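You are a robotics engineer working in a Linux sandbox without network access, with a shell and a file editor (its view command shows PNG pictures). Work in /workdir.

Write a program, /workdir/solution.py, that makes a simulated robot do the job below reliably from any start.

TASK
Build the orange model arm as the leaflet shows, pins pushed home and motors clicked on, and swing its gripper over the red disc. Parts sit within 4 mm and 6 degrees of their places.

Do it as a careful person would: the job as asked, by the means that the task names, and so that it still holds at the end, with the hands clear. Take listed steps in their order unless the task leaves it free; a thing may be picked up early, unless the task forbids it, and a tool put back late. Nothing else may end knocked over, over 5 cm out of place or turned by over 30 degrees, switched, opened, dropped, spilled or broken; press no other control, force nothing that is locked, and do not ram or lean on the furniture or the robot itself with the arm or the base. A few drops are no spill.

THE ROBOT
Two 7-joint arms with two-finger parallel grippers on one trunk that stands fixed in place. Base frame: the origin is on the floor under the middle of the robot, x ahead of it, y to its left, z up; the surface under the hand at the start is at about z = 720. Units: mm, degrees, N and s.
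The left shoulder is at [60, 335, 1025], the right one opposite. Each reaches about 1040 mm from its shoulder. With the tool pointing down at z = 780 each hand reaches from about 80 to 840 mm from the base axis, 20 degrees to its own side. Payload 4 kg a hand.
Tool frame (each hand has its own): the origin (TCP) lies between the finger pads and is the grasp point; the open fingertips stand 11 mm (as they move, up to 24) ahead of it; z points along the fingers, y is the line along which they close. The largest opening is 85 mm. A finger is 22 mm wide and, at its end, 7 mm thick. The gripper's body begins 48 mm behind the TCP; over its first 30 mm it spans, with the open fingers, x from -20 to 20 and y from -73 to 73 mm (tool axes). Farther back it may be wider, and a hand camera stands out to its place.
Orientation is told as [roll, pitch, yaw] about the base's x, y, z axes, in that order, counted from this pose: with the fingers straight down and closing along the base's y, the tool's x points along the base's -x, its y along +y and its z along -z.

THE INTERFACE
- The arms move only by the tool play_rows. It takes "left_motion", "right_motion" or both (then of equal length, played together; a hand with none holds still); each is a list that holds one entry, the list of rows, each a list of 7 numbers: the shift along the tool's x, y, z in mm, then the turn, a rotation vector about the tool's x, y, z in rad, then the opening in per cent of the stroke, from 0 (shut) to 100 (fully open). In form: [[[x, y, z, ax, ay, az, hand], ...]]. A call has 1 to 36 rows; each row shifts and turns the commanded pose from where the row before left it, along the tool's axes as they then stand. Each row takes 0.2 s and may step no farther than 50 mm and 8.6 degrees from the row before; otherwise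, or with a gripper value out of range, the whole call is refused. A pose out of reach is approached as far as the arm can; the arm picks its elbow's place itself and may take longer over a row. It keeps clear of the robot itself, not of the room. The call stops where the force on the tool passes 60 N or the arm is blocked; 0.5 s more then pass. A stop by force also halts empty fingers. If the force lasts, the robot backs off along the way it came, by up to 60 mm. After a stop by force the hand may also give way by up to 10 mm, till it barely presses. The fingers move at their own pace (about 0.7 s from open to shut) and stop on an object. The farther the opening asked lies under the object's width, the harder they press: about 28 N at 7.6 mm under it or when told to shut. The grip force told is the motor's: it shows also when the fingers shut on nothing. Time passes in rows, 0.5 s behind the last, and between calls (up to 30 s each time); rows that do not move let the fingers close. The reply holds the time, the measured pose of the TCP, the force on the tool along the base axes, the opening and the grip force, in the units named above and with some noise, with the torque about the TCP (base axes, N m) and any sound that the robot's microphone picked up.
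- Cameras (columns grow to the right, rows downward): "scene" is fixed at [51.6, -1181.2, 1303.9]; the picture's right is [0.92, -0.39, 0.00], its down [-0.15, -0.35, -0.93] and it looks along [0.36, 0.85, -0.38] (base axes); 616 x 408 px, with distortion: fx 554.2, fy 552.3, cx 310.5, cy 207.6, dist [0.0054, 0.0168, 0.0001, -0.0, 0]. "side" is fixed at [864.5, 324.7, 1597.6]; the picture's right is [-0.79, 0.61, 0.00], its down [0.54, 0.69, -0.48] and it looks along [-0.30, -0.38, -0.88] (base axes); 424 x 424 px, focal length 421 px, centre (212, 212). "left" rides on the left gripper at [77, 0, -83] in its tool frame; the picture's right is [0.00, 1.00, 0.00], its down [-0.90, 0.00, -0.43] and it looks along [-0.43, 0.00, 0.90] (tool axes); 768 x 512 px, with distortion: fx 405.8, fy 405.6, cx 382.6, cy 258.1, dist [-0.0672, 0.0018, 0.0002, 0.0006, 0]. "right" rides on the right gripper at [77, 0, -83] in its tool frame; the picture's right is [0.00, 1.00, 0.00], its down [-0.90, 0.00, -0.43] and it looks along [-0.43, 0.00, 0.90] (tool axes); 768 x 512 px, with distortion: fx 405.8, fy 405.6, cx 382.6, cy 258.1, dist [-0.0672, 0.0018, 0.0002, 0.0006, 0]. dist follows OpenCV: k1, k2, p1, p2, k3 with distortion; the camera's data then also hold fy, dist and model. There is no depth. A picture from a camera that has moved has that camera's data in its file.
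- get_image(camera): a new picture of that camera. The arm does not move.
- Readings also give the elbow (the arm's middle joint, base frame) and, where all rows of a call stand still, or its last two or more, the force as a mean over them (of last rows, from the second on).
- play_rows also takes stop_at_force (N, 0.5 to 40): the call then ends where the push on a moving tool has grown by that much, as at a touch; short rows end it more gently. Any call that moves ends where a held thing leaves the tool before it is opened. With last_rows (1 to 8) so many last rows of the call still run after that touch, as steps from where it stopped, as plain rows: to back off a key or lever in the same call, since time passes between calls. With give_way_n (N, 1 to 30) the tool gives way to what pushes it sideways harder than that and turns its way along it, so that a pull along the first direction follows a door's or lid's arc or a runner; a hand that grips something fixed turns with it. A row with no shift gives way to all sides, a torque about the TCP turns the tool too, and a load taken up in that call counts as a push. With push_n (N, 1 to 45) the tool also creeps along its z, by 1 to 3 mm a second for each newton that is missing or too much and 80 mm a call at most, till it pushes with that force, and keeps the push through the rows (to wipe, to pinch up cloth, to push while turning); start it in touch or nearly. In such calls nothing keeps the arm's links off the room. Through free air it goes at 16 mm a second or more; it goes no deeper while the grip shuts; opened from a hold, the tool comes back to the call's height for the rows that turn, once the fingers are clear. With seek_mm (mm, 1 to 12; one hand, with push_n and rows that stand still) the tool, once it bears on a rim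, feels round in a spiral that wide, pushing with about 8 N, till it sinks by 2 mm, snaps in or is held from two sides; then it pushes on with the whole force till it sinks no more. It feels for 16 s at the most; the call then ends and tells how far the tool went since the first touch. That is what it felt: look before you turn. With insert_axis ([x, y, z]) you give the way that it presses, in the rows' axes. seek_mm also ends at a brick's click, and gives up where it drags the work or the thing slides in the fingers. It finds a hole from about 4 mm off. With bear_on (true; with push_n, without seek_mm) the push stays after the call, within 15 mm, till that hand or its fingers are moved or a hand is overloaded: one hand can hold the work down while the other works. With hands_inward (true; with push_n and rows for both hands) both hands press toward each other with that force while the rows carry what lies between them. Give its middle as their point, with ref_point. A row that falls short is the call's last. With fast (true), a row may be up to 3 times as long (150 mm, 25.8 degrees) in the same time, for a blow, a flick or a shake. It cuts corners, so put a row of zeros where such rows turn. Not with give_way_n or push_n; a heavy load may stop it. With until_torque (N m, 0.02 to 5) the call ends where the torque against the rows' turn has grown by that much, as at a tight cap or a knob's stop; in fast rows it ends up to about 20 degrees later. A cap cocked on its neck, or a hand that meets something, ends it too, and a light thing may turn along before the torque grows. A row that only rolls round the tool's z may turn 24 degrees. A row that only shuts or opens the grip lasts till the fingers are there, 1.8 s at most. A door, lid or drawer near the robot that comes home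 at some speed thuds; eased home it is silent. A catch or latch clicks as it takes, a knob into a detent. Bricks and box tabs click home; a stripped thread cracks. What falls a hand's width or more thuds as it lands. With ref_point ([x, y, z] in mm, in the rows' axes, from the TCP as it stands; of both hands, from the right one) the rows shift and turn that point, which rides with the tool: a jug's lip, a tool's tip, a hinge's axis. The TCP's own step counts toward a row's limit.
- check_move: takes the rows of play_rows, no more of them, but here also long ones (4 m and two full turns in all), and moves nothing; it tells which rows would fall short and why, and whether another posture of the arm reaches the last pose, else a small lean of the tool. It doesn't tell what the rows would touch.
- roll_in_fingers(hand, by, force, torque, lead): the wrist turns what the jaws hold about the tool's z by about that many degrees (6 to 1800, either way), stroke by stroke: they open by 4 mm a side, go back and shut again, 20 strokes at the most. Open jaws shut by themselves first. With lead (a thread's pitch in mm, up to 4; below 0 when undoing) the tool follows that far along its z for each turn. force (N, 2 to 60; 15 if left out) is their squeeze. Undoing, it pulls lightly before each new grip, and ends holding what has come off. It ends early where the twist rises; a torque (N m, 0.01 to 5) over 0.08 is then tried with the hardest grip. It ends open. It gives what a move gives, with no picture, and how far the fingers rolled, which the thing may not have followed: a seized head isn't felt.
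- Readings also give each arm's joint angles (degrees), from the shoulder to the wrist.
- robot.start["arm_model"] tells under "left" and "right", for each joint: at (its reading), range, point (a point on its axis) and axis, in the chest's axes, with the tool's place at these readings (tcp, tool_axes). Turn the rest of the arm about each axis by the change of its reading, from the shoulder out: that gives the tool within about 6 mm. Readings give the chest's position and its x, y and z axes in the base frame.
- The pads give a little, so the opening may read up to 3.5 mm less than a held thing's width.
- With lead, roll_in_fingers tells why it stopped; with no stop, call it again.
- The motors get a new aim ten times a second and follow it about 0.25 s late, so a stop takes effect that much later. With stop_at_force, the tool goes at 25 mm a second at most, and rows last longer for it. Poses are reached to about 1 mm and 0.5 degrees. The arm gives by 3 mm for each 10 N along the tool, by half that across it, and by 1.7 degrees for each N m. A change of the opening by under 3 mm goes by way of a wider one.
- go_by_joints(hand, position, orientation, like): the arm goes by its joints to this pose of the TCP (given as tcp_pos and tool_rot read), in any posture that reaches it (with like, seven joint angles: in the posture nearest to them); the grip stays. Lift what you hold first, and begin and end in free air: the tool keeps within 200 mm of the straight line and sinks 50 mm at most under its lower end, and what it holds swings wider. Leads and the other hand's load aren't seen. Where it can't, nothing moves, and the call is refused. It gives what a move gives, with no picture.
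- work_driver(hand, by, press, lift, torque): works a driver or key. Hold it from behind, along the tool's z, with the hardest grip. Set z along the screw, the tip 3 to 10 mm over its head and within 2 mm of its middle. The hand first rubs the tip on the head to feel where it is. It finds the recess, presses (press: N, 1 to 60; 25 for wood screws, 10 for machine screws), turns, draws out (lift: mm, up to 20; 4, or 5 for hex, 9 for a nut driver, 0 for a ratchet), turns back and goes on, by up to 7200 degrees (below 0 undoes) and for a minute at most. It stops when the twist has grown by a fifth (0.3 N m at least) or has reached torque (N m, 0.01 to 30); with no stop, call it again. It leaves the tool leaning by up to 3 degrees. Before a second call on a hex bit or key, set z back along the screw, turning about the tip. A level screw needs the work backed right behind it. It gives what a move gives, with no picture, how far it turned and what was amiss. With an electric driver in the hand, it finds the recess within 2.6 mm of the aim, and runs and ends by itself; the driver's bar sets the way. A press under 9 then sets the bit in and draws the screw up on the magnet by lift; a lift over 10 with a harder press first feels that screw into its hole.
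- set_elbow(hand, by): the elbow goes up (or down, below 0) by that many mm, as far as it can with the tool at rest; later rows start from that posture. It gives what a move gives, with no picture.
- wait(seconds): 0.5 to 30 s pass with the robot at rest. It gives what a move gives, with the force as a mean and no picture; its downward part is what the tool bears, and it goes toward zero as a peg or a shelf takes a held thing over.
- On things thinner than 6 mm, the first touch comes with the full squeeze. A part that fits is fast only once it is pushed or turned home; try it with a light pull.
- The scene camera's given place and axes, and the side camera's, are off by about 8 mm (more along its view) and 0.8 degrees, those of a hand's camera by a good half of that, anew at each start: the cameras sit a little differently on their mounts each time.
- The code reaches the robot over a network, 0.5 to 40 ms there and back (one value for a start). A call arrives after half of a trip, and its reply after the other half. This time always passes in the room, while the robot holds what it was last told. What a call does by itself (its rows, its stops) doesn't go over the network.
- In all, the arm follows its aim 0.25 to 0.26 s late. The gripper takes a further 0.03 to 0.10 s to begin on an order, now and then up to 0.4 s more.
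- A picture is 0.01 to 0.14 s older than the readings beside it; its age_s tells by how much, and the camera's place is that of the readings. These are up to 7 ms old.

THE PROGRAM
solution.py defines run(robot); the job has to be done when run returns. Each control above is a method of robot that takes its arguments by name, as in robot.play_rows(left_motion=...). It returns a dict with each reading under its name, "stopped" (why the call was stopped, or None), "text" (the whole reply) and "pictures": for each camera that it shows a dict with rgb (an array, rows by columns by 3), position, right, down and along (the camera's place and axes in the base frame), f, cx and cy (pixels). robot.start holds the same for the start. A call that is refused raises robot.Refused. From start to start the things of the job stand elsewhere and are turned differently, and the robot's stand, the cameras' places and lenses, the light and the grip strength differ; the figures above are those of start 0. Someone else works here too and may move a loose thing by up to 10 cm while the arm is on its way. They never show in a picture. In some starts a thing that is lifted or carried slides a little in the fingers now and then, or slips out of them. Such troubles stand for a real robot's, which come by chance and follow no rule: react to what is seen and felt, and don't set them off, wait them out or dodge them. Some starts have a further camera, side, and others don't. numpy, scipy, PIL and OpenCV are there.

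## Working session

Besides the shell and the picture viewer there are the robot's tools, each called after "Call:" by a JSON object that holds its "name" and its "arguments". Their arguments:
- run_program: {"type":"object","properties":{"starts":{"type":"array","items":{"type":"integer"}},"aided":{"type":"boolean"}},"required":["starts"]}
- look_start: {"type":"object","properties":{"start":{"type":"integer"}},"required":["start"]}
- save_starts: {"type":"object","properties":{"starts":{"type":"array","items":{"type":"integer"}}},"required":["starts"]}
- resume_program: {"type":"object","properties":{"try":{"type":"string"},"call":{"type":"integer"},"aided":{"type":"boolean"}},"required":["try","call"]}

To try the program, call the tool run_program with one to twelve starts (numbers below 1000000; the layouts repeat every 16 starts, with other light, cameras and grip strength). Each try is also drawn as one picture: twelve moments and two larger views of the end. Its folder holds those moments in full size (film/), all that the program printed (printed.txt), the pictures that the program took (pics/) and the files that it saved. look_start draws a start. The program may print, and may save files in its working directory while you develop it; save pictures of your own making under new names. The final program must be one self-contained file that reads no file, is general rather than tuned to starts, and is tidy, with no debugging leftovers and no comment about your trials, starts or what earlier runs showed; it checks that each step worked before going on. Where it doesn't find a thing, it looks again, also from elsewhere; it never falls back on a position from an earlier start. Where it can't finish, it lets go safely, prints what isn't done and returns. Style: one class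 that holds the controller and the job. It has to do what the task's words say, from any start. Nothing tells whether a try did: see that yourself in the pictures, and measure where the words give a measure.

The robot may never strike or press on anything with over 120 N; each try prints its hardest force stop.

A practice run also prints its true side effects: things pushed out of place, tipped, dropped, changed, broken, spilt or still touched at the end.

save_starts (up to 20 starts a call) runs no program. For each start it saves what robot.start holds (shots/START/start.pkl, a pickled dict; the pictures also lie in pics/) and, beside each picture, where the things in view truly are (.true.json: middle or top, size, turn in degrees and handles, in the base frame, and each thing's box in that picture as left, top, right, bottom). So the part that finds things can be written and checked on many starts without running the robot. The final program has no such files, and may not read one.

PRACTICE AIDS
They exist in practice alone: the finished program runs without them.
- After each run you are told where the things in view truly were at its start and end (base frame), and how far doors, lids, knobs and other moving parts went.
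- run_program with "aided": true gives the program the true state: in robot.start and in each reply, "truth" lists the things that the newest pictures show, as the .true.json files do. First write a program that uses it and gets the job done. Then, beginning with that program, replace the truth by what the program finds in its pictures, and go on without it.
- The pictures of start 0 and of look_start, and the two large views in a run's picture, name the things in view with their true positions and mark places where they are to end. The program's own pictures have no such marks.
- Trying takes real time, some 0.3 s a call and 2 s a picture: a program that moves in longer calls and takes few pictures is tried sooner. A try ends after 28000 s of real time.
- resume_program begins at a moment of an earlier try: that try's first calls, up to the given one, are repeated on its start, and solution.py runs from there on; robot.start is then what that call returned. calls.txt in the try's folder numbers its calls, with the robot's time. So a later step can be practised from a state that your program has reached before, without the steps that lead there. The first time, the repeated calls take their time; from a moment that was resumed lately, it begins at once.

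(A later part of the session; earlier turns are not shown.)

```bash
cd /workdir && cat src/j_handling.py
```

```text
    # ------------------------------------------------------------ handling

    def let_go(self, hand, opening, back=HOVER):
        """Opens the fingers, leaves the load where it is, and draws back."""
        load = self.held.pop(hand, None)
        if load:
            self.places[load.name] = self.tool(hand) @ inverse(load.pose)
        self.set_fingers(hand, opening)
        self.move(hand, backed(self.aim[hand], 25), 9)
        self.move(hand, backed(self.aim[hand], back - 25))

    def hover(self, hand, stance):
        """Brings an empty hand before a stance, with the other out of its way. False if it doesn't get there."""
        self.park(OTHER[hand])
        self.set_fingers(hand, stance.opening)
        return self.travel(hand, backed(stance.pose, stance.hover), stance.pose)

    def clasp(self, hand, name, T, grip, back=HOVER):
        """Goes from hovering to tool pose T and shuts the fingers. False if they don't close on the part."""
        if self.creep(hand, T, T[:3, 2], (22, 6)):
            opening = self.opening[hand]
            self.set_fingers(hand, 0)
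            if abs(self.width(hand) - grip.width) < 5:
                self.held[hand] = SimpleNamespace(name=name, **vars(hold(grip.square, grip.width)))
                return True
            self.set_fingers(hand, opening)
        self.let_go(hand, self.opening[hand], back)
        return False

    def take(self, hand, name, pick):
        """Picks up a lying part, after a last look at it."""
        if not self.hover(hand, pick):
            return False
        view, before = self.look(hand), self.places[name]
        found = self.refine(name, [view], before, RESTING, NEAR)
        if found.score < FOUND:
            self.lose(name)
            return False
        self.places[name] = found.pose
        self.check_around([view], name)
        if self.missing or misfit(self.kit[name], before, found.pose) > 4:
            return False
        if not self.clasp(hand, name, found.pose @ inverse(before) @ pick.pose, pick.grip, pick.hover):
            self.lose(name)
            return False
        P, step, lift = self.places.pop(name), STEP[name], 25 * Z
        if step.parent in ("plate", *self.built) and self.off_seat(step, P)[1] < 6:
            lift = -(self.seat(step)[:3, :3] @ step.way) * (step.depth + 15)
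        if self.move(hand, shift(*lift) @ self.aim[hand], 9):
            self.follow_load(hand, [self.look(hand)])
        return hand in self.held

    def follow_load(self, hand, views):
        """Measures how a part sits in the fingers, also after it has slid. Gives how well the views show it."""
        load = self.held[hand]
        thing, tool = self.kit[load.name], self.tool(hand)
        T = tool @ inverse(load.pose)
        found = self.refine(load.name, views, T, GRIPPED, NEAR, tool)
        if found.score < SURE:
            turns = [tool @ turn(Y, degrees) @ inverse(load.pose) for degrees in (0, *range(-72, 73, 6))]
            spots = grid(np.arange(-24, 25, 2), [0], np.arange(-10, 31, 2)) @ tool[:3, :3].T
            for P in match(views, thing, turns, spots, 4, self.scenery(load.name)):
                found = max(found, self.refine(load.name, views, P, GRIPPED, (5, 3, 2, 2), tool),
                            key=lambda each: each.score - min(misfit(thing, T, each.pose) / 100, 0.1))
        if found.score > SEEN:
            load.pose = inverse(found.pose) @ tool
        return found.score

    def pass_over(self, giver, passing):
        """Hands the load to the other hand."""
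        taker, load = OTHER[giver], self.held[giver]
        self.set_fingers(taker, passing.opening)
        if not (self.park(taker) and self.travel(giver, passing.meeting @ load.pose)):
            return False
        planned = load.pose
        self.follow_load(giver, [self.look(giver)])
        if misfit(self.kit[load.name], inverse(planned), inverse(load.pose)) > 3:
            return False
        T = self.tool(giver) @ inverse(load.pose) @ passing.taken.pose
        if not self.travel(taker, backed(T, HOVER), backed(T, 10)):
            return False
        found = self.refine(load.name, [self.look(taker)], self.tool(giver) @ inverse(load.pose), (2, 2, 2, 1, 1, 1))
        if giver not in self.held or not self.clasp(taker, load.name, found.pose @ passing.taken.pose, passing.taken):
            return False
        self.held.pop(giver, None)
        self.let_go(giver, min(OPEN, load.width + 12))
        return self.park(giver)

    def bring(self, name, P, path):
        """One move toward holding a part so that it can be put at pose P. Gives hand and stance once it can."""
        hand, grips = self.holder(name), self.kit[name].grips
        if hand is None:
            plan = self.plan(name, P, path, grips) or self.plan(name, P, path, leaning(grips))
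            if plan is None:
                return self.move_aside(name) if self.best_stance(name, P, grips, path) else self.clear_seat(name, P, grips, path)
            if not self.take(plan.hand, name, plan.pick):
                return None
            hand = plan.hand
        load = self.held[hand]
        put = self.stances(hand, name, P, [load], path)[1](0)
        if put is None or put.cost > 7:
            puts = self.shortlist(grips, self.stances(OTHER[hand], name, P, grips, path), 25)
            passing = self.plan_passing(name, hand, [SimpleNamespace(grip=load, cost=0)], puts,
                                        put.cost - 2 if put else np.inf)
            if passing:
                self.pass_over(hand, passing)
                return None
        if put is None:
            self.lay_down(hand)
        return put and (hand, put)

    def lay_down(self, hand):
        """Lays the load on a free patch of the table, in whichever way this grip allows."""
        load = self.held[hand]
        path = [back * Z for back in (0, 10, 30)]
        for (lift, bound), P in itertools.product(((0, 7), (5, 9), (12, np.inf)), self.free_spots(load.name)):
            put = self.stances(hand, load.name, shift(z=lift) @ P, [load], path)[1](0)
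            if put and put.cost < bound and self.park(OTHER[hand]) and self.travel(hand, shift(z=30) @ put.pose, put.pose):
                self.follow_load(hand, [self.look(hand)])
                drop = self.clearance(hand, self.tool(hand), [], np.inf)
                self.move(hand, shift(z=-drop - 1 + lift / 6) @ self.tool(hand), 5, stop_at_force=4)
                self.let_go(hand, put.opening, put.hover)
                if load.name in self.places:
                    found = self.settle_on(load.name, [self.look(hand)], P @ put.twin)
                    self.places[load.name] = found.pose
                    if found.score < FOUND:
                        self.lose(load.name)
            if hand not in self.held:
                return
        raise Stuck(f"there is no room to lay down the {load.name}")

    def best_stance(self, name, P, grips, path=STILL, but=()):
        """The hand and the stance that suit a part at pose P best, or None."""
        options = [(hand, stance) for hand in SIDE
                   for stance in self.shortlist(grips, self.stances(hand, name, P, grips, path, but), 8)]
        return min(options, key=lambda entry: entry[1].cost, default=None)

    def in_the_way(self, name, P, grips, path=STILL, tried=()):
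        """A loose part that has to go before a hand has room at a part at pose P, or None if that wouldn't help."""
        near = self.loose_near(self.kit[name].form, [P], 100, name, *tried)
        return next((each for k, each in enumerate(near) if self.best_stance(name, P, grips, path, near[:k + 1])), None)

    def clear_seat(self, name, P, grips, path):
        neighbour = self.in_the_way(name, P, grips, path)
        if neighbour is None:
            raise Stuck(f"there is no room for the hand at the seat of the {name}")
        self.move_aside(neighbour)

    def move_aside(self, name, tried=()):
        """Takes a loose part by any grip and lays it on a free patch, or else makes room for that."""
        grips, P = self.kit[name].grips, self.places[name]
        option = self.best_stance(name, P, grips) or self.best_stance(name, P, leaning(grips))
        if option is None:
            neighbour = self.in_the_way(name, P, grips, tried=tried)
            return self.move_aside(neighbour, (name, *tried)) if neighbour else self.rake(name)
        if self.take(option[0], name, option[1]):
            self.lay_down(option[0])

    def rake(self, name):
        """Drags a part that leaves the fingers no room into the open, with the shut fingertips on top of it."""
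        def room(way):
            flat = apply(inverse(self.places["plate"]), self.middle(name) + way)[:2]
            return min(np.minimum(flat - BENCH[0], BENCH[1] - flat).min() - 60, 0) + sum(
                least_gap(thing.form, shift(*(part * way + 1.5 * Z)) @ P, clouds, 40 * part) / part for part in (0.1, 0.3, 0.6, 1))

        thing, P, clouds = self.kit[name], self.places[name], self.obstacles(name)
        points = apply(P, thing.cloud)
        top = points[np.argmax(points[:, 2] - 0.1 * np.linalg.norm((points - self.middle(name))[:, :2], axis=1))]
        grips = [hold(inverse(P) @ from_angles(top + 5 * Z, (0, lean, yaw)) @ shift(z=-fingertip(0)), 0, lean / 20, (0,))
                 for lean in (0, 20, 40) for yaw in range(0, 360, 30)]
        for way in sorted(50 * ROUND[:, :3, 0], key=room, reverse=True)[:8]:
            option = self.best_stance(name, P, grips, [0 * way, way / 3, way / 1.5, way])
            if option:
                break
        else:
            raise Stuck(f"the {name} lies where no hand can get at it")
        hand, stance = option
        if self.hover(hand, stance):
            if self.creep(hand, stance.pose, stance.pose[:3, 2], (22, 6)):
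                self.move(hand, shift(z=-12) @ self.aim[hand], 2, stop_at_force=3)
                self.move(hand, shift(*way) @ self.aim[hand], 5, stop_at_force=10)
                self.places[name] = shift(*(self.tool(hand) - stance.pose)[:2, 3]) @ P
            self.let_go(hand, 0, stance.hover)
            self.lose(name)

    # ------------------------------------------------------------ putting together

    def follow(self, name, spread=SEATED):
        """Measures a built part anew; whatever stands on it goes along. Gives how well the recent views show it."""
        thing, T = self.kit[name], self.places[name]
        found = self.refine(name, self.recent, T, spread, NEAR, pose(T[:3, 3]))
        if found.score < SURE and found.share > 0.2 and name in SWINGING:
            turns = [self.swung(degrees) @ T for degrees in (0, *np.arange(-30, 31, 1.5))]
            for P in match(self.recent[-3:], thing, turns, grid((-3, 0, 3), (-3, 0, 3), [0]), 2)[:2]:
                found = max(found, self.refine(name, self.recent, P, spread, axes=pose(P[:3, 3])),
                            key=lambda each: each.score - min(misfit(thing, T, each.pose) / 100, 0.1))
        if found.score > SEEN and found.share > 0.3:
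            self.shift_built(name, found.pose @ inverse(T))
        return found.score * (found.share > 0.3)

    def swung(self, degrees):
        """The change of pose by a swing about the pedestal."""
        axis = pose(self.middle("pedestal"))
        return axis @ turn(Z, degrees) @ inverse(axis)

    def shift_built(self, name, change):
        self.places[name] = change @ self.places[name]
        for each in STEPS:
            if each.parent == name and each.name in self.built:
                self.shift_built(each.name, change)

    def follow_chain(self, name, spread=SEATED):
        """Measures a built part and all that it stands on, from the plate up."""
        if name != "plate":
            self.follow_chain(STEP[name].parent, spread)
            self.follow(name, spread)

    def off_seat(self, step, T):
        """How far a part at T stands out of its seat and beside it (mm), and how far it is turned from it (degrees)."""
        thing, own = self.kit[step.name], inverse(self.seat(step)) @ T
        out = -own[:3, 3] @ step.way
        turned = (angle(own[:3, 2], Z) if thing.is_round or step.name == "turret"
                  else min(apart(own, twin)[1] for twin in thing.twins))
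        return out, np.linalg.norm(own[:3, 3] + out * step.way), turned

    def sits(self, step, slack):
        """Whether a part is in its seat, standing out of it by less than the slack."""
        out, beside, turned = self.off_seat(step, self.places[step.name])
        return out < slack and beside < 6 and turned < 12

    def seen_at_seat(self, step):
        """Whether the recent views show a part at its seat. It counts as built if it sits there, as loose if it sticks."""
        best = NOTHING
        for out in np.arange(0, step.depth + 5, 6):
            P = self.berth(step) @ shift(*(-out * step.way))
            found = self.refine(step.name, self.recent, P, (1.5, 1.5, 1.5, 2, 2, 3), NEAR)
            best = found if found.score > best.score + 0.03 else best
            if best.score > SURE:
                break
        if best.score > FOUND:
            self.places[step.name] = best.pose
            if self.sits(step, 17 if step.proud else 6 if step.clicks else 3.5):
                self.built.append(step.name)
                if step.proud or step.clicks:
                    self.unfastened.add(step.name)
                else:  # Its seat tells its height better than a picture does.
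                    self.places[step.name][2, 3] = self.seat(step)[2, 3]
                    self.follow(step.name)
        return best.score > FOUND

    def check_seat(self, step):
        """Measures a part that was left at its seat, from further sides if there is any doubt."""
        for count in range(3):
            if count:
                self.look_at(self.middle(step.name, self.seat(step)), 240, self.recent, slants=(35, 55), name=step.name)
            if step.parent != "plate":
                self.follow(step.parent)
            seen = self.seen_at_seat(step)
            if step.name in self.built or seen and count:
                return
        self.lose(step.name)

    def line_up(self, step, hand):
        """Measures the load and its seat, with the other hand looking on where one view isn't enough. False if unseen."""
        def measure():
            return self.follow_load(hand, views), 1.0 if step.parent == "plate" else self.follow(step.parent)

        views = [self.look(hand)]
        scores = (0, 0) if step.depth > 25 or self.misses[step.name] else measure()
        if min(scores) < FOUND:
            tip = step.way * ((self.kit[step.name].form.points @ step.way).max() - step.depth - 10)
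            views += self.look_at(apply(self.berth(step), tip), 230, slants=(45, 60, 75), name=step.name,
                                  along=self.tool(hand)[:3, 1])
            if not self.park(OTHER[hand]) or hand not in self.held:
                return False
            scores = measure()
        if scores[0] < SEEN:
            self.lay_down(hand)
        elif scores[1] < SEEN:
            self.misses[step.name] += 1
            if self.misses[step.name] > 3:
                self.lose(step.parent)
        return min(scores) >= SEEN

    def push_in(self, step, hand, T, way):
        """Pushes the load along the way to tool pose T, yielding to what rubs it sideways. Gives the mm it stays short."""
        def short():
            return (T[:3, 3] - self.tool(hand)[:3, 3]) @ way

        def busy():
            return hand in self.held and (short() > 2.5 or step.clicks and self.clicks == clicks)

        clicks, end, left = self.clicks, shift(*(way * (0 if step.proud else 1.5))) @ T, np.inf
        self.move(hand, end, 4, stop_at_force=step.force)
        while busy() and short() < left - 1.5:
            left = short()
            self.play(hand, [self.aim[hand]] * 2)
            felt = np.array(self.reading.get(hand + "_mean force", self.reading[hand + "_force"]))
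            aside = felt - (felt @ way) * way
            nudge = shift(*(1.5 * unit(aside) * (np.linalg.norm(aside) > 0.6)))
            end = nudge @ end
            self.move(hand, nudge @ shift(*(-3 * way)) @ self.aim[hand])
            self.move(hand, end, 2.5, stop_at_force=step.force)
        if busy() and step.force > 3:
            self.play(hand, [self.aim[hand]] * 3, push_n=14 if step.clicks else 8, seek_mm=4,
                      insert_axis=[float(v) for v in way @ self.aim[hand][:3, :3]])
        return short()

    def lean(self, name, hand, way):
        """By how many mm a built part has leant away from a push, which takes too little force to be felt."""
        T, foot, views = self.places[name], pose(self.places["pedestal"][:3, 3]), [self.look(hand)]
        leant = [foot @ turn(np.cross(Z, way), degrees) @ inverse(foot) @ T for degrees in (0, 2.5, 5, 7.5)]
        for count in range(2):
            if count:
                views += self.look_at(self.middle(name), 260, slants=(30, 45), name=name)
                self.park(OTHER[hand])
            found = max((self.refine(name, views, P, SWAYED, NEAR) for P in leant), key=lambda each: each.score)
            if found.score > FOUND:
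                break
        self.recent = []
        return (found.pose - T)[:3, 3] @ way

    def insert(self, step, hand, put):
        """Brings the held part before its seat, lines it up by eye, and pushes it in by feel."""
        load, hover = self.held[hand], shift(*self.way_in(step, self.berth(step))[-1]) @ put.pose
        if not (self.park(OTHER[hand]) and self.travel(hand, hover, put.pose) and self.line_up(step, hand)):
            return
        P, misses = self.berth(step), self.misses[step.name]
        T, way = P @ put.twin @ load.pose, P[:3, :3] @ step.way
        if sum(apart(T, put.pose)) > 10:
            return
        if step.proud:  # A pin that comes too high lifts the outer part of the joint and runs into the inner one.
            T = shift(z=(-0.4, -1.3, -0.4, -2.2, 0.6)[misses % 5]) @ T
        elif misses > 1:
            T = shift(*(P @ turn(Z, 135 * misses))[:3, 0] * 1.5) @ T
        clicks, self.recent = self.clicks, []
        self.creep(hand, shift(*(-way * (step.depth + 2))) @ T, way, (8, 3))
        short = self.push_in(step, hand, T, way) if hand in self.held else np.inf
        clicked = step.clicks and self.clicks > clicks
        slack = 4 if step.proud else np.inf if clicked else max(2.5, 0.55 * step.depth - 2)
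        if hand not in self.held or short > slack or step.proud and short + self.lean(step.parent, hand, way) > 7:
            self.misses[step.name] += 1
            self.move(hand, shift(*(-way * max(step.depth + 20 - short, 15))) @ self.aim[hand], 6)
            if hand in self.held and self.misses[step.name] == 5:  # Begin afresh with this part.
                self.lay_down(hand)
                if step.name in self.places:
                    self.lose(step.name)
            return
        self.let_go(hand, put.opening, put.hover)
        self.look(hand)
        self.check_seat(step)
        if clicked:
            self.unfastened.discard(step.name)

    def approach(self, name, grips, path=STILL):
        """Brings a hand to one of the tool poses at a built part, after a last look. Gives the hand, or None."""
        P = self.seat(STEP[name]) if STEP[name].proud else self.places[name]
        option = self.best_stance(name, P, grips, path)
        if option is None:
            return self.clear_seat(name, P, grips, path)
        hand, stance = option
        if not self.hover(hand, stance):
            return None
        anchor = STEP[name].parent if STEP[name].proud else name
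        before = self.places[anchor]
        self.look(hand)
        self.follow(anchor)
        T, self.recent = self.places[anchor] @ inverse(before) @ stance.pose, []
        if self.creep(hand, T, T[:3, 2], (22, 6)):
            return hand
        self.let_go(hand, stance.opening, stance.hover)

    def squeeze(self, step):
        """Pushes a pin in with one finger, then shuts the fingers across its head and the far side of the joint."""
        way = self.seat(step)[:3, :3] @ step.way
        grips = [hold(shift(z=-1) @ aligned(Y, Z) @ turn(Z, roll) @ shift(z=bite - fingertip(74)), 74, cost, (0,))
                 for roll in (0, 180) for bite, cost in ((7, 0), (3, 1))]
        hand = self.approach(step.name, grips, [0 * way, 9 * way, 21 * way])
        if hand:
            start = self.aim[hand]
            self.move(hand, shift(*(21 * way)) @ start, 4, stop_at_force=3)
            self.move(hand, backed(shift(*(8.6 * way)) @ start, fingertip(49) - fingertip(74)), 6)
            self.set_fingers(hand, 0)
            if 44 < self.width(hand) < 49.5:
                self.unfastened.remove(step.name)
                self.places[step.name] = self.seat(step)
            self.let_go(hand, 68)
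            self.look(hand)
            self.follow_chain(step.name)

    def press(self, step):
        """Presses a motor down with the shut fingertips till it clicks on."""
        hand = self.approach(step.name, [hold(shift(z=34) @ turn(Y, 180 + lean) @ shift(z=-fingertip(0)), 0, 0, (0,))
                                         for lean in (0, -15, 15)])
        if hand:
            self.move(hand, shift(z=-22) @ self.aim[hand], 3, stop_at_force=20)
            self.unfastened.remove(step.name)
            self.let_go(hand, 0)
            self.look(hand)
            self.follow_chain(step.name)

    def swing_left(self):
        """By how many degrees the arm has yet to swing for its gripper to hang over the middle of the disc."""
        axis = self.middle("pedestal")
        return (heading(self.middle("disc") - axis) - heading(self.middle("gripper") - axis) + 180) % 360 - 180

    def swing(self):
        """Leads the end of the forearm round the pedestal, loosely between the fingers."""
        grips = [hold(shift(155, 0, 13) @ turn(Y, 180 + lean) @ turn(Z, roll) @ shift(z=5 - fingertip(36)), 36)
                 for lean in (0, -15, 15) for roll in (0, 180)]
        hand = self.approach("forearm", grips)
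        if hand:
            axis, degrees, start = self.middle("pedestal"), self.swing_left(), self.aim[hand]
            self.set_fingers(hand, 35)
            parts = np.linspace(0, degrees + 0.6 * np.sign(degrees), int(abs(degrees) / 1.5) + 2)[1:]
            self.play(hand, [self.swung(part) @ start for part in parts], stop_at_force=8)
            self.shift_built("turret", self.swung(heading(self.tool(hand)[:3, 3] - axis) - heading(start[:3, 3] - axis)))
            self.let_go(hand, 56)
            self.look(hand)
            self.follow("forearm", SWUNG)
            self.follow("gripper")
```

```bash
cd /workdir && cat src/k_job.py src/e_kit.py
```

```text
    # ------------------------------------------------------------ the steps

    def open_steps(self):
        return [step for step in STEPS if step.name not in self.built or step.name in self.unfastened]

    def assemble(self, step):
        """One move toward having this step of the leaflet done."""
        for hand in [hand for hand, load in self.held.items() if load.name != step.name]:
            return self.lay_down(hand)
        if step.name in self.unfastened:
            return self.squeeze(step) if step.proud else self.press(step)
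        P = self.berth(step)
        path = self.way_in(step, P)
        if not self.held:
            for name in self.missing:
                return self.find(name)
            for name in self.loose_near(self.kit[step.name].form, [shift(*each) @ P for each in path], 4, step.name):
                return self.move_aside(name)
        ready = self.bring(step.name, P, path)
        if ready:
            self.insert(step, *ready)

    def build(self):
        """Works through the steps that are still open, in the leaflet's order."""
        tries = dict.fromkeys(STEP, 0)
        while self.open_steps():
            step = self.open_steps()[0]
            tries[step.name] += 1
            if tries[step.name] > 18:
                raise Stuck(f"the {step.name} would not go on")
            self.assemble(step)
            if step not in self.open_steps():
                self.shunned = []

    def swing_over(self):
        for _ in range(5):
            if abs(self.swing_left()) < 0.6:
                return
            for hand in list(self.held):
                self.lay_down(hand)
            self.swing()

    def inspect(self):
        """Looks at the model from three sides, measures every part anew, and reopens the steps that have come undone."""
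        views = []
        for _ in range(3):
            views += self.look_at(self.middle("plate") + 110 * Z, 300, views, slants=(45, 60))
        doubts = [step for step in STEPS if self.follow(step.name, SWUNG) < SEEN or not self.sits(step, 3)]
        for step in doubts:
            if all(each.parent != step.name for each in STEPS):
                self.built.remove(step.name)
                self.check_seat(step)

    def let_go_safely(self, hand):
        """Lays the load on a free patch, or else sets it down where it is."""
        with contextlib.suppress(Stuck):
            self.lay_down(hand)
        if hand in self.held:
            self.move(hand, shift(z=self.table - self.tool(hand)[2, 3]) @ self.aim[hand], 5, stop_at_force=4)
            self.let_go(hand, min(OPEN, self.width(hand) + 12))

    def work(self):
        self.survey(*self.tour())
        for _ in range(4):
            self.build()
            self.swing_over()
            self.inspect()
            if not self.open_steps() and abs(self.swing_left()) < 1.2:
                return
        raise Stuck("the model does not pass its last check")

    def run(self):
        try:
            self.work()
            print("The arm is built, and its gripper hangs over the disc.")
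        except (Stuck, self.robot.Refused) as reason:
            print(f"Stopped: {reason}.")
            print("Not done:", *(f"the {step.name};" for step in self.open_steps()), "the swing over the disc.")
        with contextlib.suppress(self.robot.Refused):
            for hand in list(self.held):
                self.let_go_safely(hand)
            for hand in SIDE:
                self.park(hand)


# ---------------------------------------------------------------- the kit: how each part rests and is held

PAINTS = dict(orange=0, red=1, blue=2, navy=2, black=3, steel=4, white=4)
SINGLE = np.eye(4)[None]
ROUND = np.array([turn(Z, a) for a in range(0, 360, 15)])


def halves(axis):
    return np.array([np.eye(4), turn(axis, 180)])


def hold(T, width, cost=0.0, spares=(20, 13, 7), square=None):
    """A tool pose in a part's axes: the width there, how poor a hold it is, and how much wider to open for it.

    square: what the pose becomes when a part that is taken with leaning fingers turns square to them.
    """
    return SimpleNamespace(pose=T, width=width, cost=cost, spares=spares, square=T if square is None else square)


def leaning(grips):
    """The grips with the fingers leant to either side, which reaches a little farther."""
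    return [hold(grip.pose @ shift(z=12) @ turn(X, lean) @ shift(z=-15), grip.width + 3, grip.cost, (17, 12),
                 grip.pose @ shift(z=-7)) for grip in grips for lean in (-16, 16)]


def list_grips(form, cloud, pinches, is_round):
    """Every way to hold a part."""
    grips = []
    for spot, closing, width, bites, cost in pinches:
        for roll, degrees in itertools.product((0,) if is_round and closing is Y else (0, 180), range(0, 360, 15)):
            facing = pose(spot) @ aligned(Y, closing) @ turn(Y, degrees) @ turn(Z, roll)
            for bite in bites:  # The least bites hold only aslant, with a corner of the pads.
                T = facing @ shift(z=bite - fingertip(width))
                if (bite > 2 or degrees % 90) and gap(hand_shape(round(width + 4)), T, cloud, 2) > 1.2:
                    grips.append(hold(T, width, cost + (max(bites) - bite) / 6))
    return grips


def part(form, paint, twins=SINGLE, downs=(-Z,), pinches=(), spacing=2.5):
    """A thing with its main paint and the turns that leave it unchanged.

    downs: the sides on which it can lie, the usual one first.
    pinches: spot, closing axis, width, how far the fingertips may reach past the spot, and how poor a hold that is.
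    """
    cloud, paints = skin(form, spacing)
    return SimpleNamespace(form=form, paint=PAINTS[paint], twins=twins, is_round=twins is ROUND, cloud=cloud,
                           paints=np.array([PAINTS[p] for p in paints]), drawn=set(),
                           templates=[np.zeros((len(SIGHTS), *size), kind) for size, kind in (
                               ((40, 3), np.float32), ((40, 3), np.float32), ((12, 3), np.float32), ((12,), np.int32))],
                           rests=[shift(z=(form.points @ down).max()) @ aligned(down, -Z) for down in unit(downs)],
                           grips=list_grips(form, cloud, pinches, twins is ROUND))


def make_kit():
    slant = (0.96, 0, 0.28)
    motor = [((0, 0, 19), Y, 24, (6, 10, 14), 0), ((0, 0, 11), Y, 24, (6, 9), 1), ((0, 0, 15), Y, 24, (1,), 2.5),
             ((0, 0, 3), Y, 24, (5,), 2.5), ((0, 0, 26), Y, 24, (5,), 2.5), ((0, 0, 15), Z, 30.1, (3,), 4)]
    pin = part(pin_shape(), "black", ROUND, [(0.975, 0, 0.22), X, -Z], [
        ((0, 0, -7), Y, 22, (4, 7), 0), ((0, 0, -10.5), Y, 22, (4.5, 7.5), 0), ((0, 0, 23), Y, 8, (3,), 2),
        ((0, 0, -8), Y, 22, (0,), 3), ((0, 0, 7.3), Z, 48.2, (4,), 5)])
    return {
        "plate": part(plate_shape(), "navy", spacing=4),
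        "stand": part(stand_shape(), "steel"),
        "leaflet": part(leaflet_shape(), "white", spacing=10),
        "forearm": part(forearm_shape(), "orange", SINGLE, [-Z, Y, -Y, (0.05, 0.54, 0.84), (0.05, -0.54, 0.84)], [
            ((0, 0, 20), Y, 32, (8, 14), 0), ((35, 0, 16), Y, 24.4, (6, 10), 0.7), ((80, 0, 16), Y, 24.4, (6, 10), 2),
            ((80, 0, 16), Z, 19.6, (6, 12), 3), ((-40, 0, 9), Y, 28.6, (5,), 3), ((-40, 0, 8.5), Z, 16, (5,), 4),
            ((155, 0, 13), Y, 31.8, (5,), 5)]),
        "lower arm": part(lower_arm_shape(), "orange", halves(Y), [-Y, Y, (0.97, 0, 0.23), -Z], [
            ((-7, 0, 30), X, 32.4, (6, 9), 0.5), ((-6, 0, 26), Y, 27.6, (8, 14), 0), ((-7, 0, 52), Y, 13, (8, 12), 1),
            ((-7, 0, 52), X, 20.4, (4, 10), 1.5), ((0, 0, 0), slant, 31.1, (4, 9), 0),
            ((-3, 0, 10), slant, 31.1, (4, 9), 0), ((0, 0, 0), Y, 27.6, (6, 11), 0)]),
        "turret": part(turret_shape(), "orange", SINGLE,
                       [-Z, (0, 0.93, 0.37), (0, -0.93, 0.37), (0.98, 0, 0.22), (-0.7, 0, 0.72), Z], [
            ((4, 0, 42), Y, 32, (7, 13), 0), ((4, 0, 42), X, 38, (7, 13), 0.3), ((0, 0, 14), Y, 58, (5, 9), 1),
            ((0, 0, 14), (1, 1, 0), 58, (5, 9), 1), ((0, 0, 14), (1, -1, 0), 58, (5, 9), 1),
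            ((0, 23, 12), Z, 24, (4.5,), 4), ((0, -23, 12), Z, 24, (4.5,), 4), ((-38, 0, 18), Y, 28, (5,), 4)]),
        "disc": part(disc_shape(), "red", ROUND, [-Z, Z, X], [
            ((0, 0, 12.5), Y, 58, (5, 8), 0), ((0, 0, 12.5), Y, 58, (2.5, 1), 3), ((23, 0, 12.5), Z, 12, (4.5,), 4)]),
        "blue motor": part(motor_shape("blue"), "blue", ROUND, [-Z, X, Z], motor),
        "pedestal": part(pedestal_shape(), "black", ROUND, [-Z, X, (0.71, 0, 0.7)], [
            ((0, 0, 13), Y, 58, (5, 9), 0), ((0, 0, 35), Y, 16, (5, 9), 1.5), ((20, 0, 12), Z, 23.7, (6,), 4)]),
        "conduit": part(conduit_shape(), "black", halves(Z), [-Z, (0, -0.99, 0.12)], [
            ((0, 0, 40.6), Y, 10.8, (7, 13), 0), ((39, 0, 7), Y, 17.6, (4,), 2.5), ((0, 0, 40.6), Z, 10.8, (2.5,), 3),
            ((39, 0, 6), X, 17.6, (4, 1), 3)]),
        "shoulder pin": pin,
        "elbow pin": pin,
        "black motor": part(motor_shape("black"), "black", ROUND, [-Z, X, Z], motor),
        "gripper": part(gripper_shape(), "white", halves(Z), [-Z, (0, -1, -0.1), (-1, 0, -0.1), Z], [
            ((0, 0, 72), X, 28, (4, 6.5), 0), ((0, 0, 72), Y, 26, (4, 6.5), 0), ((0, 0, 76), X, 28, (4, 6.5), 0.7),
            ((0, 0, 76), Y, 26, (4, 6.5), 0.7), ((0, 0, 42), X, 20, (5, 9), 1), ((0, 0, 42), Y, 18, (5, 9), 1)]),
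        "cradle": part(cradle_shape(), "steel", ROUND, [-Z, Z, X], [
            ((0, 0, 11), Y, 45.6, (4, 7), 0), ((0, 0, 10), Y, 45.6, (1,), 3), ((12, 0, 10), Z, 19.7, (6,), 4)]),
        "post": part(post_shape(), "steel", ROUND, [-Z, (0.99, 0, 0.14)], [
            ((0, 0, 45), Y, 18, (6, 12), 0), ((0, 0, 30), Y, 18, (6, 10), 0.5), ((0, 0, 8), Y, 30, (4, 9), 2),
            ((0, 0, 40), Y, 18, (1,), 3)])}


# The flat, round parts look alike either way up: the pose turned over, and a shape with the marks that tell.
FACES = {"cradle": (shift(z=19.7) @ turn(X, 180), cradle_shape()),
         "disc": (shift(z=25.1) @ turn(X, 180), disc_shape([mark(circle(radius, 18.5), Z) for radius in (11.2, 21.4, 25.3)]))}


def step(name, parent, seat, depth, way=-Z, force=6, clicks=False, proud=0.0):
    """A step of the leaflet: the part's seat on its parent, how deep it goes and which way (in its own axes)."""
    return SimpleNamespace(name=name, parent=parent, seat=seat, depth=depth, way=way, force=force, clicks=clicks, proud=proud)


STEPS = [step("pedestal", "plate", shift(z=10), 20),
         step("post", "plate", shift(145, 0, 10), 14),
         step("turret", "pedestal", shift(z=23.8), 22.5),
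         step("cradle", "post", shift(z=60), 9),
         step("black motor", "turret", shift(-33, 0, 24), 6, clicks=True),
         step("disc", "cradle", shift(z=13.1), 6.6),
         step("lower arm", "turret", shift(-3, 0, 93.6), 26),
         step("shoulder pin", "turret", shift(4, -16, 43) @ turn(X, -90), 24.4, Z, force=3, proud=7),
         step("forearm", "lower arm", shift(-7, 0, 37.6), 26),
         step("blue motor", "forearm", shift(z=36), 8.5, clicks=True),
         step("elbow pin", "forearm", shift(0, -15.9, 13.3) @ turn(X, -90), 24.4, Z, force=3, proud=7),
         step("conduit", "forearm", shift(79, 0, 25.6), 7.4, force=3),
         step("gripper", "forearm", shift(155.6, 0, -37), 63, force=3)]
STEP = {each.name: each for each in STEPS}
RACK = [shift(x, 98, 15.8) @ turn(X, -65) for x in (15, 85)]
```

```bash
cd /workdir && cat src/a_geometry.py src/b_arm.py src/d_parts.py
```

```text
import contextlib
import functools
import itertools
from types import SimpleNamespace

import cv2
import numpy as np
from scipy.spatial import ConvexHull, cKDTree
from scipy.spatial.transform import Rotation

X, Y, Z = np.eye(3)


# ---------------------------------------------------------------- rigid poses (4 x 4, mm)

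def unit(v):
    v = np.asarray(v, float)
    return v / np.maximum(np.linalg.norm(v, axis=-1, keepdims=True), 1e-12)


def pose(place=(0, 0, 0), axes=None):
    T = np.eye(4)
    T[:3, 3] = place
    if axes is not None:
        T[:3, :3] = axes
    return T


def shift(x=0.0, y=0.0, z=0.0):
    return pose((x, y, z))


def turn(axis, degrees):
    return pose(axes=Rotation.from_rotvec(unit(axis) * np.radians(degrees)).as_matrix())


def inverse(T):
    return np.linalg.inv(T)


def apply(T, points):
    return np.asarray(points, float) @ T[:3, :3].T + T[:3, 3]


def from_step(step):
    """The pose of a shift (mm) and a rotation vector (rad)."""
    return pose(step[:3], Rotation.from_rotvec(step[3:6]).as_matrix())


def to_step(T):
    return np.r_[T[:3, 3], Rotation.from_matrix(T[:3, :3]).as_rotvec()]


def apart(A, B):
    """Distance (mm) and angle (degrees) between two poses."""
    step = to_step(inverse(A) @ B)
    return np.linalg.norm(step[:3]), np.degrees(np.linalg.norm(step[3:]))


def angle(a, b):
    return np.degrees(np.arccos(np.clip(np.sum(unit(a) * unit(b), -1), -1, 1)))


def aligned(a, b):
    """The least rotation that takes direction a to direction b."""
    axis = np.cross(a, b)
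    if np.linalg.norm(axis) < 1e-9:
        axis = np.cross(a, X if abs(unit(a)[0]) < 0.9 else Y)
    return turn(axis, angle(a, b))


def heading(v):
    return np.degrees(np.arctan2(v[1], v[0]))


# ---------------------------------------------------------------- shapes made of convex solids

def extent(points):
    middle = (points.min(0) + points.max(0)) / 2
    return dict(points=points, middle=middle, reach=points.max(0) - middle,
                radius=np.linalg.norm(points - middle, axis=1).max())


def solid(points, paint, creased=True):
    """A convex solid: its face planes and its edges with the normals on either side."""
    points = np.asarray(points, float)
    hull = ConvexHull(points)
    normals = hull.equations[:, :3]
    face, corner = np.nonzero(hull.neighbors > np.arange(len(normals))[:, None])
    other = hull.neighbors[face, corner]
    bend = np.sum(normals[face] * normals[other], 1)
    keep = (bend < 0.99999) & (creased | (bend > 0.5))
    face, corner, other, bend = face[keep], corner[keep], other[keep], bend[keep]
    ends = [points[hull.simplices[face, (corner + k) % 3]] for k in (1, 2)]
    crease = np.select([bend < 0.5, bend < 0.75], [1.0, 0.25]) * creased
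    planes = hull.equations[np.unique(hull.equations.round(4), axis=0, return_index=True)[1]]
    return SimpleNamespace(planes=planes, faces=points[hull.simplices], paint=paint, crease=crease,
                           edges=np.stack(ends + [normals[face], normals[other]], 1), **extent(points[hull.vertices]))


def block(xs, ys, zs, paint, bevel=0.0):
    corners = np.array(list(itertools.product(xs, ys, zs)), float)
    if bevel:
        out = np.sign(corners - corners.mean(0))
        ball = unit([v for v in itertools.product((0, 1), repeat=3) if any(v)])
        corners = (corners[:, None] + bevel * out[:, None] * (ball - 1)).reshape(-1, 3)
    return solid(corners, paint)


def circle(radius, z=0.0, at=(0, 0)):
    a = np.linspace(0, 2 * np.pi, 32 if radius > 13 else 20 if radius > 4.5 else 12, endpoint=False)
    radius = radius * 2 / (1 + np.cos(a[1] / 2))
    return np.c_[at[0] + radius * np.cos(a), at[1] + radius * np.sin(a), np.full(len(a), float(z))]


def drum(radius, zs, paint, top=0.0, foot=0.0, at=(0, 0)):
    """An upright cylinder whose upper and lower rims may be rounded."""
    rim = circle(radius)
    rings = []
    for z, bevel, way in ((zs[0], foot, 1), (zs[1], top, -1)):
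        for a in np.radians([0, 45, 90] if bevel else [0]):
            rings.append(rim * (1 - bevel * (1 - np.cos(a)) / radius) + (*at, z + way * bevel * (1 - np.sin(a))))
    return solid(np.vstack(rings), paint)


def slab(profile, ys, paint):
    """A profile in x and z, drawn out along y."""
    return solid([(x, y, z) for x, z in profile for y in ys], paint)


def arched(xs, zs, top, foot=0.0):
    """A rectangular profile with rounded upper and lower corners."""
    return [(x - sx * r * (1 - np.cos(a)), z - sz * r * (1 - np.sin(a)))
            for x, sx in zip(xs, (-1, 1)) for z, sz, r in zip(zs, (-1, 1), (foot, top))
            for a in np.linspace(0, np.pi / 2, 5 if r else 1)]


def mark(loop, normal):
    """A closed line on a face: the rim of a hole, a screw head, a change of colour."""
    loop = np.asarray(loop, float)
    normals = np.tile(normal, (len(loop), 1))
    return np.stack([loop, np.roll(loop, -1, 0), normals, normals], 1)


def window(xs, ys, z, way=1):
    return mark([(xs[0], ys[0], z), (xs[1], ys[0], z), (xs[1], ys[1], z), (xs[0], ys[1], z)], way * Z)


def bore(radius, x, z, half_width):
    """Both rims of a hole along y."""
    return np.vstack([mark(circle(radius, y, (x, z))[:, [0, 2, 1]], np.sign(y) * Y)
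                      for y in (-half_width, half_width)])


def shape(solids, marks=()):
    edges = [s.edges for s in solids] + list(marks)
    owner = np.concatenate([np.full(len(e), k if k < len(solids) else -1) for k, e in enumerate(edges)])
    crease = np.concatenate([s.crease for s in solids] + [np.ones(len(m)) for m in marks])
    return SimpleNamespace(solids=solids, edges=np.vstack(edges), owner=owner, crease=crease,
                           **extent(np.vstack([s.points for s in solids])))


def hidden(form, points, eye, owner=None, margin=-0.1):
    """Which points the shape, grown by the margin, hides from the eye."""
    covered = np.zeros(len(points), bool)
    lengths = np.linalg.norm(eye - points, axis=1)
    rays = (points - eye) / lengths[:, None]

    def passes(body):
        offset = body.middle - eye
        along = rays @ offset
        nearest = np.minimum(np.maximum(along, 0), lengths)
        return offset @ offset - nearest * (2 * along - nearest) < (body.radius + 2 * abs(margin)) ** 2

    for k, s in enumerate(form.solids if passes(form).any() else ()):
        near = ~covered & passes(s)
        if owner is not None:
            near &= owner != k
        if near.any():
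            slope = s.planes[:, :3] @ rays[near].T + 1e-9
            t = (margin - s.planes @ np.r_[eye, 1])[:, None] / slope
            enter = np.maximum(np.where(slope < 0, t, 0).max(0), 0)
            covered[near] = enter < np.minimum(np.where(slope > 0, t, np.inf).min(0), lengths[near])
    return covered


def outline(form, eye, spacing):
    """Evenly spaced points on the edges of a shape that are seen from the eye."""
    a, b, n1, n2 = form.edges.transpose(1, 0, 2)
    sight = eye - (a + b) / 2
    front1, front2 = np.sum(n1 * sight, 1) > 0, np.sum(n2 * sight, 1) > 0
    rim = front1 != front2
    sight = unit(sight)
    grazing = np.clip(np.minimum(np.sum(n1 * sight, 1), np.sum(n2 * sight, 1)) * 5 - 0.5, 0, 1)
    weight = np.where(rim, 1.0, form.crease * grazing)
    seen = np.nonzero(weight > 0)[0]
    lengths = np.linalg.norm(np.cross(b[seen] - a[seen], sight[seen]), axis=1) + 1e-9
    ends = np.cumsum(lengths)
    stations = np.arange(spacing / 2, ends[-1], spacing)
    k = np.searchsorted(ends, stations)
    edge = seen[k]
    points = b[edge] + ((ends[k] - stations) / lengths[k])[:, None] * (a[edge] - b[edge])
    shown = ~hidden(form, points, eye, form.owner[edge])
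    edge = edge[shown]
    return SimpleNamespace(points=points[shown], along=unit(b[edge] - a[edge]), outward=n1[edge] + n2[edge],
                           rim=rim[edge], weight=weight[edge], owner=form.owner[edge])


def skin(form, spacing):
    """Points spread over the surface of a shape, with the paint at each."""
    spots, paints = [], []
    for s in form.solids:
        points = [s.points]
        for corners in s.faces:
            sides = np.linalg.norm(np.roll(corners, 1, 0) - np.roll(corners, 2, 0), axis=1)
            apex, left, right = np.roll(corners, -sides.argmin(), 0)
            base = np.linspace(left, right, int(1.5 * sides.min() / spacing) + 2)
            points.append(np.linspace(apex, base, int(1.5 * sides.max() / spacing) + 2).reshape(-1, 3))
        points = np.vstack(points)
        spots.append(points[np.unique(np.round(points / spacing) @ (1, 1e3, 1e6), return_index=True)[1]])
        paints += [s.paint] * len(spots[-1])
    return np.vstack(spots), np.array(paints)


def gap(form, T, points, limit):
    """The least distance, up to the limit, from a shape at pose T to any of the points."""
    def around(body, columns):
        near = abs(columns - body.middle[:, None]) < body.reach[:, None] + max(limit, 0)
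        return columns[:, near[0] & near[1] & near[2]]

    columns = around(form, T[:3, :3].T @ points.T - (T[:3, 3] @ T[:3, :3])[:, None])
    for s in form.solids if columns.size else ():
        near = around(s, columns)
        if near.size:
            limit = min(limit, (s.planes[:, :3] @ near + s.planes[:, 3:]).max(0).min())
    return limit


def least_gap(form, T, clouds, limit):
    """The same, to several clouds of points."""
    beyond = abs(apply(inverse(T), [cloud.middle for cloud in clouds] or np.zeros((0, 3))) - form.middle) - form.reach
    for cloud, away in zip(clouds, np.linalg.norm(np.maximum(beyond, 0), axis=1)):
        if away < cloud.radius + limit:
            limit = gap(form, T, cloud.points, limit)
    return limit


def placed(body, T):
    """The points on a body at pose T, with a ball around them."""
    return SimpleNamespace(points=apply(T, body.cloud), middle=apply(T, body.form.middle), radius=body.form.radius)


# ---------------------------------------------------------------- the robot's arms

DOWN = np.diag([-1.0, 1.0, -1.0])
SIDE = {"left": 1, "right": -1}
CAMERA = pose((77, 0, -83), np.array([Y, unit((-0.903, 0, -0.43)), unit((-0.43, 0, 0.903))]).T)
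SWIVELS = np.radians(np.arange(-30, 101, 10))
USUAL = 5


def from_angles(place, angles):
    return pose(place, Rotation.from_euler("xyz", angles, degrees=True).as_matrix() @ DOWN)


def to_angles(T):
    return Rotation.from_matrix(T[:3, :3] @ DOWN).as_euler("xyz", degrees=True)


def measure_arm(start, hand):
    """Shoulder, link lengths and joint ranges of an arm."""
    model = start["arm_model"][hand]
    point = np.array(model["point"])
    return SimpleNamespace(side=SIDE[hand], limits=np.array(model["range"]),
                           shoulder=np.array(start["chest position"]) + point[1] @ np.array(start["chest axes"]),
                           upper=np.linalg.norm(point[3] - point[1]), fore=np.linalg.norm(point[5] - point[3]),
                           hand=np.linalg.norm(model["tcp"] - point[5]))


def postures(arm, poses):
    """For each tool pose and each swivel of the elbow: joint angles, elbow, and degrees left to the nearest limit."""
    poses = np.reshape(poses, (-1, 1, 4, 4))
    mirror = np.array([1, arm.side, 1])
    tool_x, tool_z = poses[..., :3, 0] * mirror, poses[..., :3, 2] * mirror
    wrist = (poses[..., :3, 3] - arm.shoulder) * mirror - arm.hand * tool_z
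    span = np.linalg.norm(wrist, axis=-1, keepdims=True)
    ahead = wrist / span
    out = unit(np.cross(Z, ahead))
    along = np.minimum((span ** 2 + arm.upper ** 2 - arm.fore ** 2) / (2 * span), arm.upper - 1e-3)
    elbow = along * ahead + np.sqrt(np.maximum(arm.upper ** 2 - along ** 2, 0)) * (
        np.cos(SWIVELS)[:, None] * np.cross(ahead, out) + np.sin(SWIVELS)[:, None] * out)
    link, across, angles = Z, Y, []
    for following in (unit(elbow), unit(wrist - elbow), tool_z):
        hinge = unit(np.cross(link, following))
        angles.append(np.arctan2(np.sum(np.cross(across, hinge) * link, -1), np.sum(across * hinge, -1)))
        angles.append(np.arccos(np.clip(np.sum(link * following, -1), -1, 1)))
        link, across = following, hinge
    hinge = np.cross(tool_x, tool_z)
    angles.append(np.arctan2(np.sum(np.cross(across, hinge) * link, -1), np.sum(across * hinge, -1)))
    joints = np.degrees(np.stack(angles, -1)) * (-1, 1, 1, 1, 1, 1, 1)
    room = np.minimum(joints - arm.limits[:, 0], arm.limits[:, 1] - joints).min(-1)
    room = np.minimum(room, (arm.upper + arm.fore - 6 - span[..., 0]) / 2)
    room = np.minimum(room, np.minimum(joints[..., 5], joints[..., 1] + 8) - 6)
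    return SimpleNamespace(joints=joints, elbow=elbow * mirror + arm.shoulder, room=room)


def between(A, B, count, long_way=False):
    """Poses from A (left out) to B: the tool's axis tips the short way while the tool rolls about it."""
    tip = to_step(aligned(A[:3, 2], B[:3, 2]))
    roll = to_step(inverse(from_step(tip) @ pose(axes=A[:3, :3])) @ pose(axes=B[:3, :3]))[5]
    roll -= 2 * np.pi * np.sign(roll) * long_way
    parts = np.arange(1, count + 1)[:, None] / count
    poses = np.tile(np.eye(4), (count, 1, 1))
    poses[:, :3, :3] = (Rotation.from_rotvec(parts * tip[3:]).as_matrix() @ A[:3, :3]
                        @ Rotation.from_rotvec(parts * roll * Z).as_matrix())
    poses[:, :3, 3] = A[:3, 3] + parts * (B[:3, 3] - A[:3, 3])
    return poses


# ---------------------------------------------------------------- the shapes of the kit and of the hand

def plate_shape():
    screws = [mark(circle(3.8, 10.5, (x, y)), Z) for x in (-45, 185) for y in (-50, 50)]
    return shape([block((-55, 195), (-60, 60), (0, 10), "navy", 1.2), drum(10, (10, 30), "steel", 2.8),
                  drum(6, (10, 24), "steel", 2.3, at=(145, 0))], screws)


def stand_shape():
    rails = [block((x - 1.5, x + 1.5), (102, 131), (14, 19), "steel") for x in (8, 22, 78, 92)]
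    return shape([block((-22, 22), (-18, 18), (0, 24), "steel"), block((77, 113), (-17, 17), (0, 68), "steel"),
                  block((22, 77), (-12, 12), (0, 3.5), "steel"), block((42.5, 57.5), (12, 102), (0, 3.5), "steel"),
                  block((3, 97), (102, 131), (0, 14), "steel")] + rails,
                 [window((-11, 11), (-8, 8), 24), window((84, 106), (-10, 10), 68)])


def leaflet_shape():
    return shape([slab([(0, 5), (1.8, 4), (150.3, 261.2), (148.5, 262.2)], (-210, 210), "white"),
                  block((0, 193), (-210, 210), (0, 2), "white")])


def turret_shape():
    return shape([drum(29, (0, 24), "orange", 0.5), slab(arched((-15, 23), (24, 56), 5.2), (-16, 16), "orange"),
                  block((-46, -24), (-14, 14), (12, 24), "orange", 1.7), drum(4.8, (24, 30), "steel", 1, at=(-33, 0))],
                 [window((-6.6, 14.6), (-7.5, 7.5), 56), bore(5, 4, 43, 16), mark(circle(9), -Z)])


def lower_arm_shape():
    ball = 3.2 * unit([v for v in itertools.product((-1, 0, 1), repeat=3) if any(v)])

    def piece(*stations):
        core = np.array([(x + dx, y, z) for x, z in stations for dx in (-13, 13) for y in (-10.6, 10.6)])
        return solid((core[:, None] + ball).reshape(-1, 3), "orange", False)

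    solids, holes = [piece((7, -23.7), (-7, 23.7))], []
    for s in (1, -1):
        solids += [piece((7 * s, -23.7 * s), (7 * s, -34.4 * s)),
                   block((7 * s - 10.2, 7 * s + 10.2), (-6.5, 6.5), sorted((-36 * s, -63.5 * s)), "orange", 1)]
        holes.append(bore(5, 7 * s, -50.5 * s, 6.5))
    return shape(solids, holes)


def forearm_shape():
    pegs = [drum(3, (25.5, 33), "steel", 1, at=(x, 0)) for x in (40, 118)]
    return shape([slab(arched((-20, 20), (0, 36), 6.9, 3.4), (-15.9, 15.9), "orange"),
                  block((-58, -18), (-14.3, 14.3), (0.5, 16.6), "steel", 2.4),
                  block((17, 141), (-12.2, 12.2), (6, 25.6), "orange", 2.2),
                  block((138.4, 171.8), (-15.9, 15.9), (0.3, 26), "orange"), drum(4.8, (36, 44.5), "steel", 1)] + pegs,
                 [window((144.4, 165.8), (-9.7, 9.7), 26), bore(4.9, 0, 13.3, 15.9)])


def gripper_shape():
    claws = [slab([(2.1 * s, 0), (4.8 * s, 0), (8.9 * s, 22.4), (2.1 * s, 22.4)], (-4.8, 4.8), "black") for s in (-1, 1)]
    return shape([block((-14, 14), (-13, 13), (63, 80), "white", 1.5),
                  block((-10, 10), (-9, 9), (22.4, 64), "white", 1.2)] + claws)


def conduit_shape():
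    bend = np.linspace(0, np.pi, 11)
    path = np.r_[[[39, 0, 12.5]], np.c_[39 * np.cos(bend), 0 * bend, 20.2 + 20.4 * np.sin(bend)], [[-39, 0, 12.5]]]
    rings = [apply(pose(p) @ aligned(Z, t), circle(5.4)) for p, t in zip(path, unit(np.gradient(path, axis=0)))]
    return shape([drum(8.8, (0, 12.5), "black", 0.5, at=(x, 0)) for x in (-39, 39)]
                 + [solid(np.vstack(pair), "black", False) for pair in zip(rings, rings[1:])])


def motor_shape(paint):
    return shape([drum(11.9, (11.2, 30.1), paint, 2.2), drum(11.9, (0, 11.2), "steel", 0.5)])


def pedestal_shape():
    return shape([drum(28.9, (0, 23.7), "black", 0.5), drum(8, (23.7, 46.3), "steel", 3)], [mark(circle(11), -Z)])


def post_shape():
    return shape([drum(15, (0, 15.8), "steel", 0.5), drum(9, (15.8, 60), "steel", 0.5), drum(5, (60, 69), "steel", 1.7)])


def cradle_shape():
    return shape([drum(22.8, (0, 19.7), "steel", 0.5)], [mark(circle(17.5, 19.7), Z), mark(circle(6), -Z)])


def disc_shape(pattern=()):
    return shape([drum(29, (6.6, 18.5), "red", 0.4, 0.4), drum(16, (0, 6.6), "red")], pattern)


def pin_shape():
    return shape([drum(10.9, (-16.8, 0), "black", 1, 1.9), drum(4, (0, 31.4), "steel", 2.2)])


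def fingertip(opening):
    """How far the fingertips stand ahead of the TCP."""
    return min(24.0, np.sqrt(57.15 ** 2 - (opening / 2 - 4.9) ** 2) - 32)


@functools.lru_cache(maxsize=None)
def hand_shape(opening):
    """Fingers, links, body, camera and wrist in the tool's axes, at a whole number of mm of opening."""
    half, tip = opening / 2, fingertip(opening)
    knuckle = np.interp(opening, (0, 28, 85), (62, 68, 72)), np.interp(opening, (0, 28, 85), (-62, -68, -88))
    links = [(11, [(half, tip), (half + 7, tip), (half + 7, tip - 38), (half, tip - 38)]),
             (9, [(half + 6, tip - 2), (half + 13.5, tip - 7), (half + 14, tip - 40), (half + 6, tip - 40)]),
             (19.5, [(half + 1, tip - 43), (half + 4, tip - 37), (half + 11, tip - 37), (half + 14, tip - 43),
                     (20, -82), (6, -72)]),
             (13.5, [(half + 8, tip - 41), (half + 27, tip - 41), (half + 31, tip - 47), (knuckle[0], knuckle[1]),
                     (knuckle[0] - 5, knuckle[1] - 8), (30, -92)])]
    fingers = [solid([(x, s * y, z) for y, z in profile for x in (-width, width)], "black")
               for width, profile in links for s in (-1, 1)]
    return shape(fingers + [block((-20, 20), (-42, 42), (-101, -48), "black"), drum(46, (-350, -135), "white"),
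                            drum(38, (-135, -98), "black"), block((-54, -28), (-17, 17), (-120, -82), "black"),
                            block((30, 99), (-15, 15), (-120, -84), "black"),
                            block((35, 80), (-45, 45), (-170, -135), "white")])


@functools.lru_cache(maxsize=None)
def hand_body(opening):
    return SimpleNamespace(form=hand_shape(opening), cloud=skin(hand_shape(opening), 4)[0])
```

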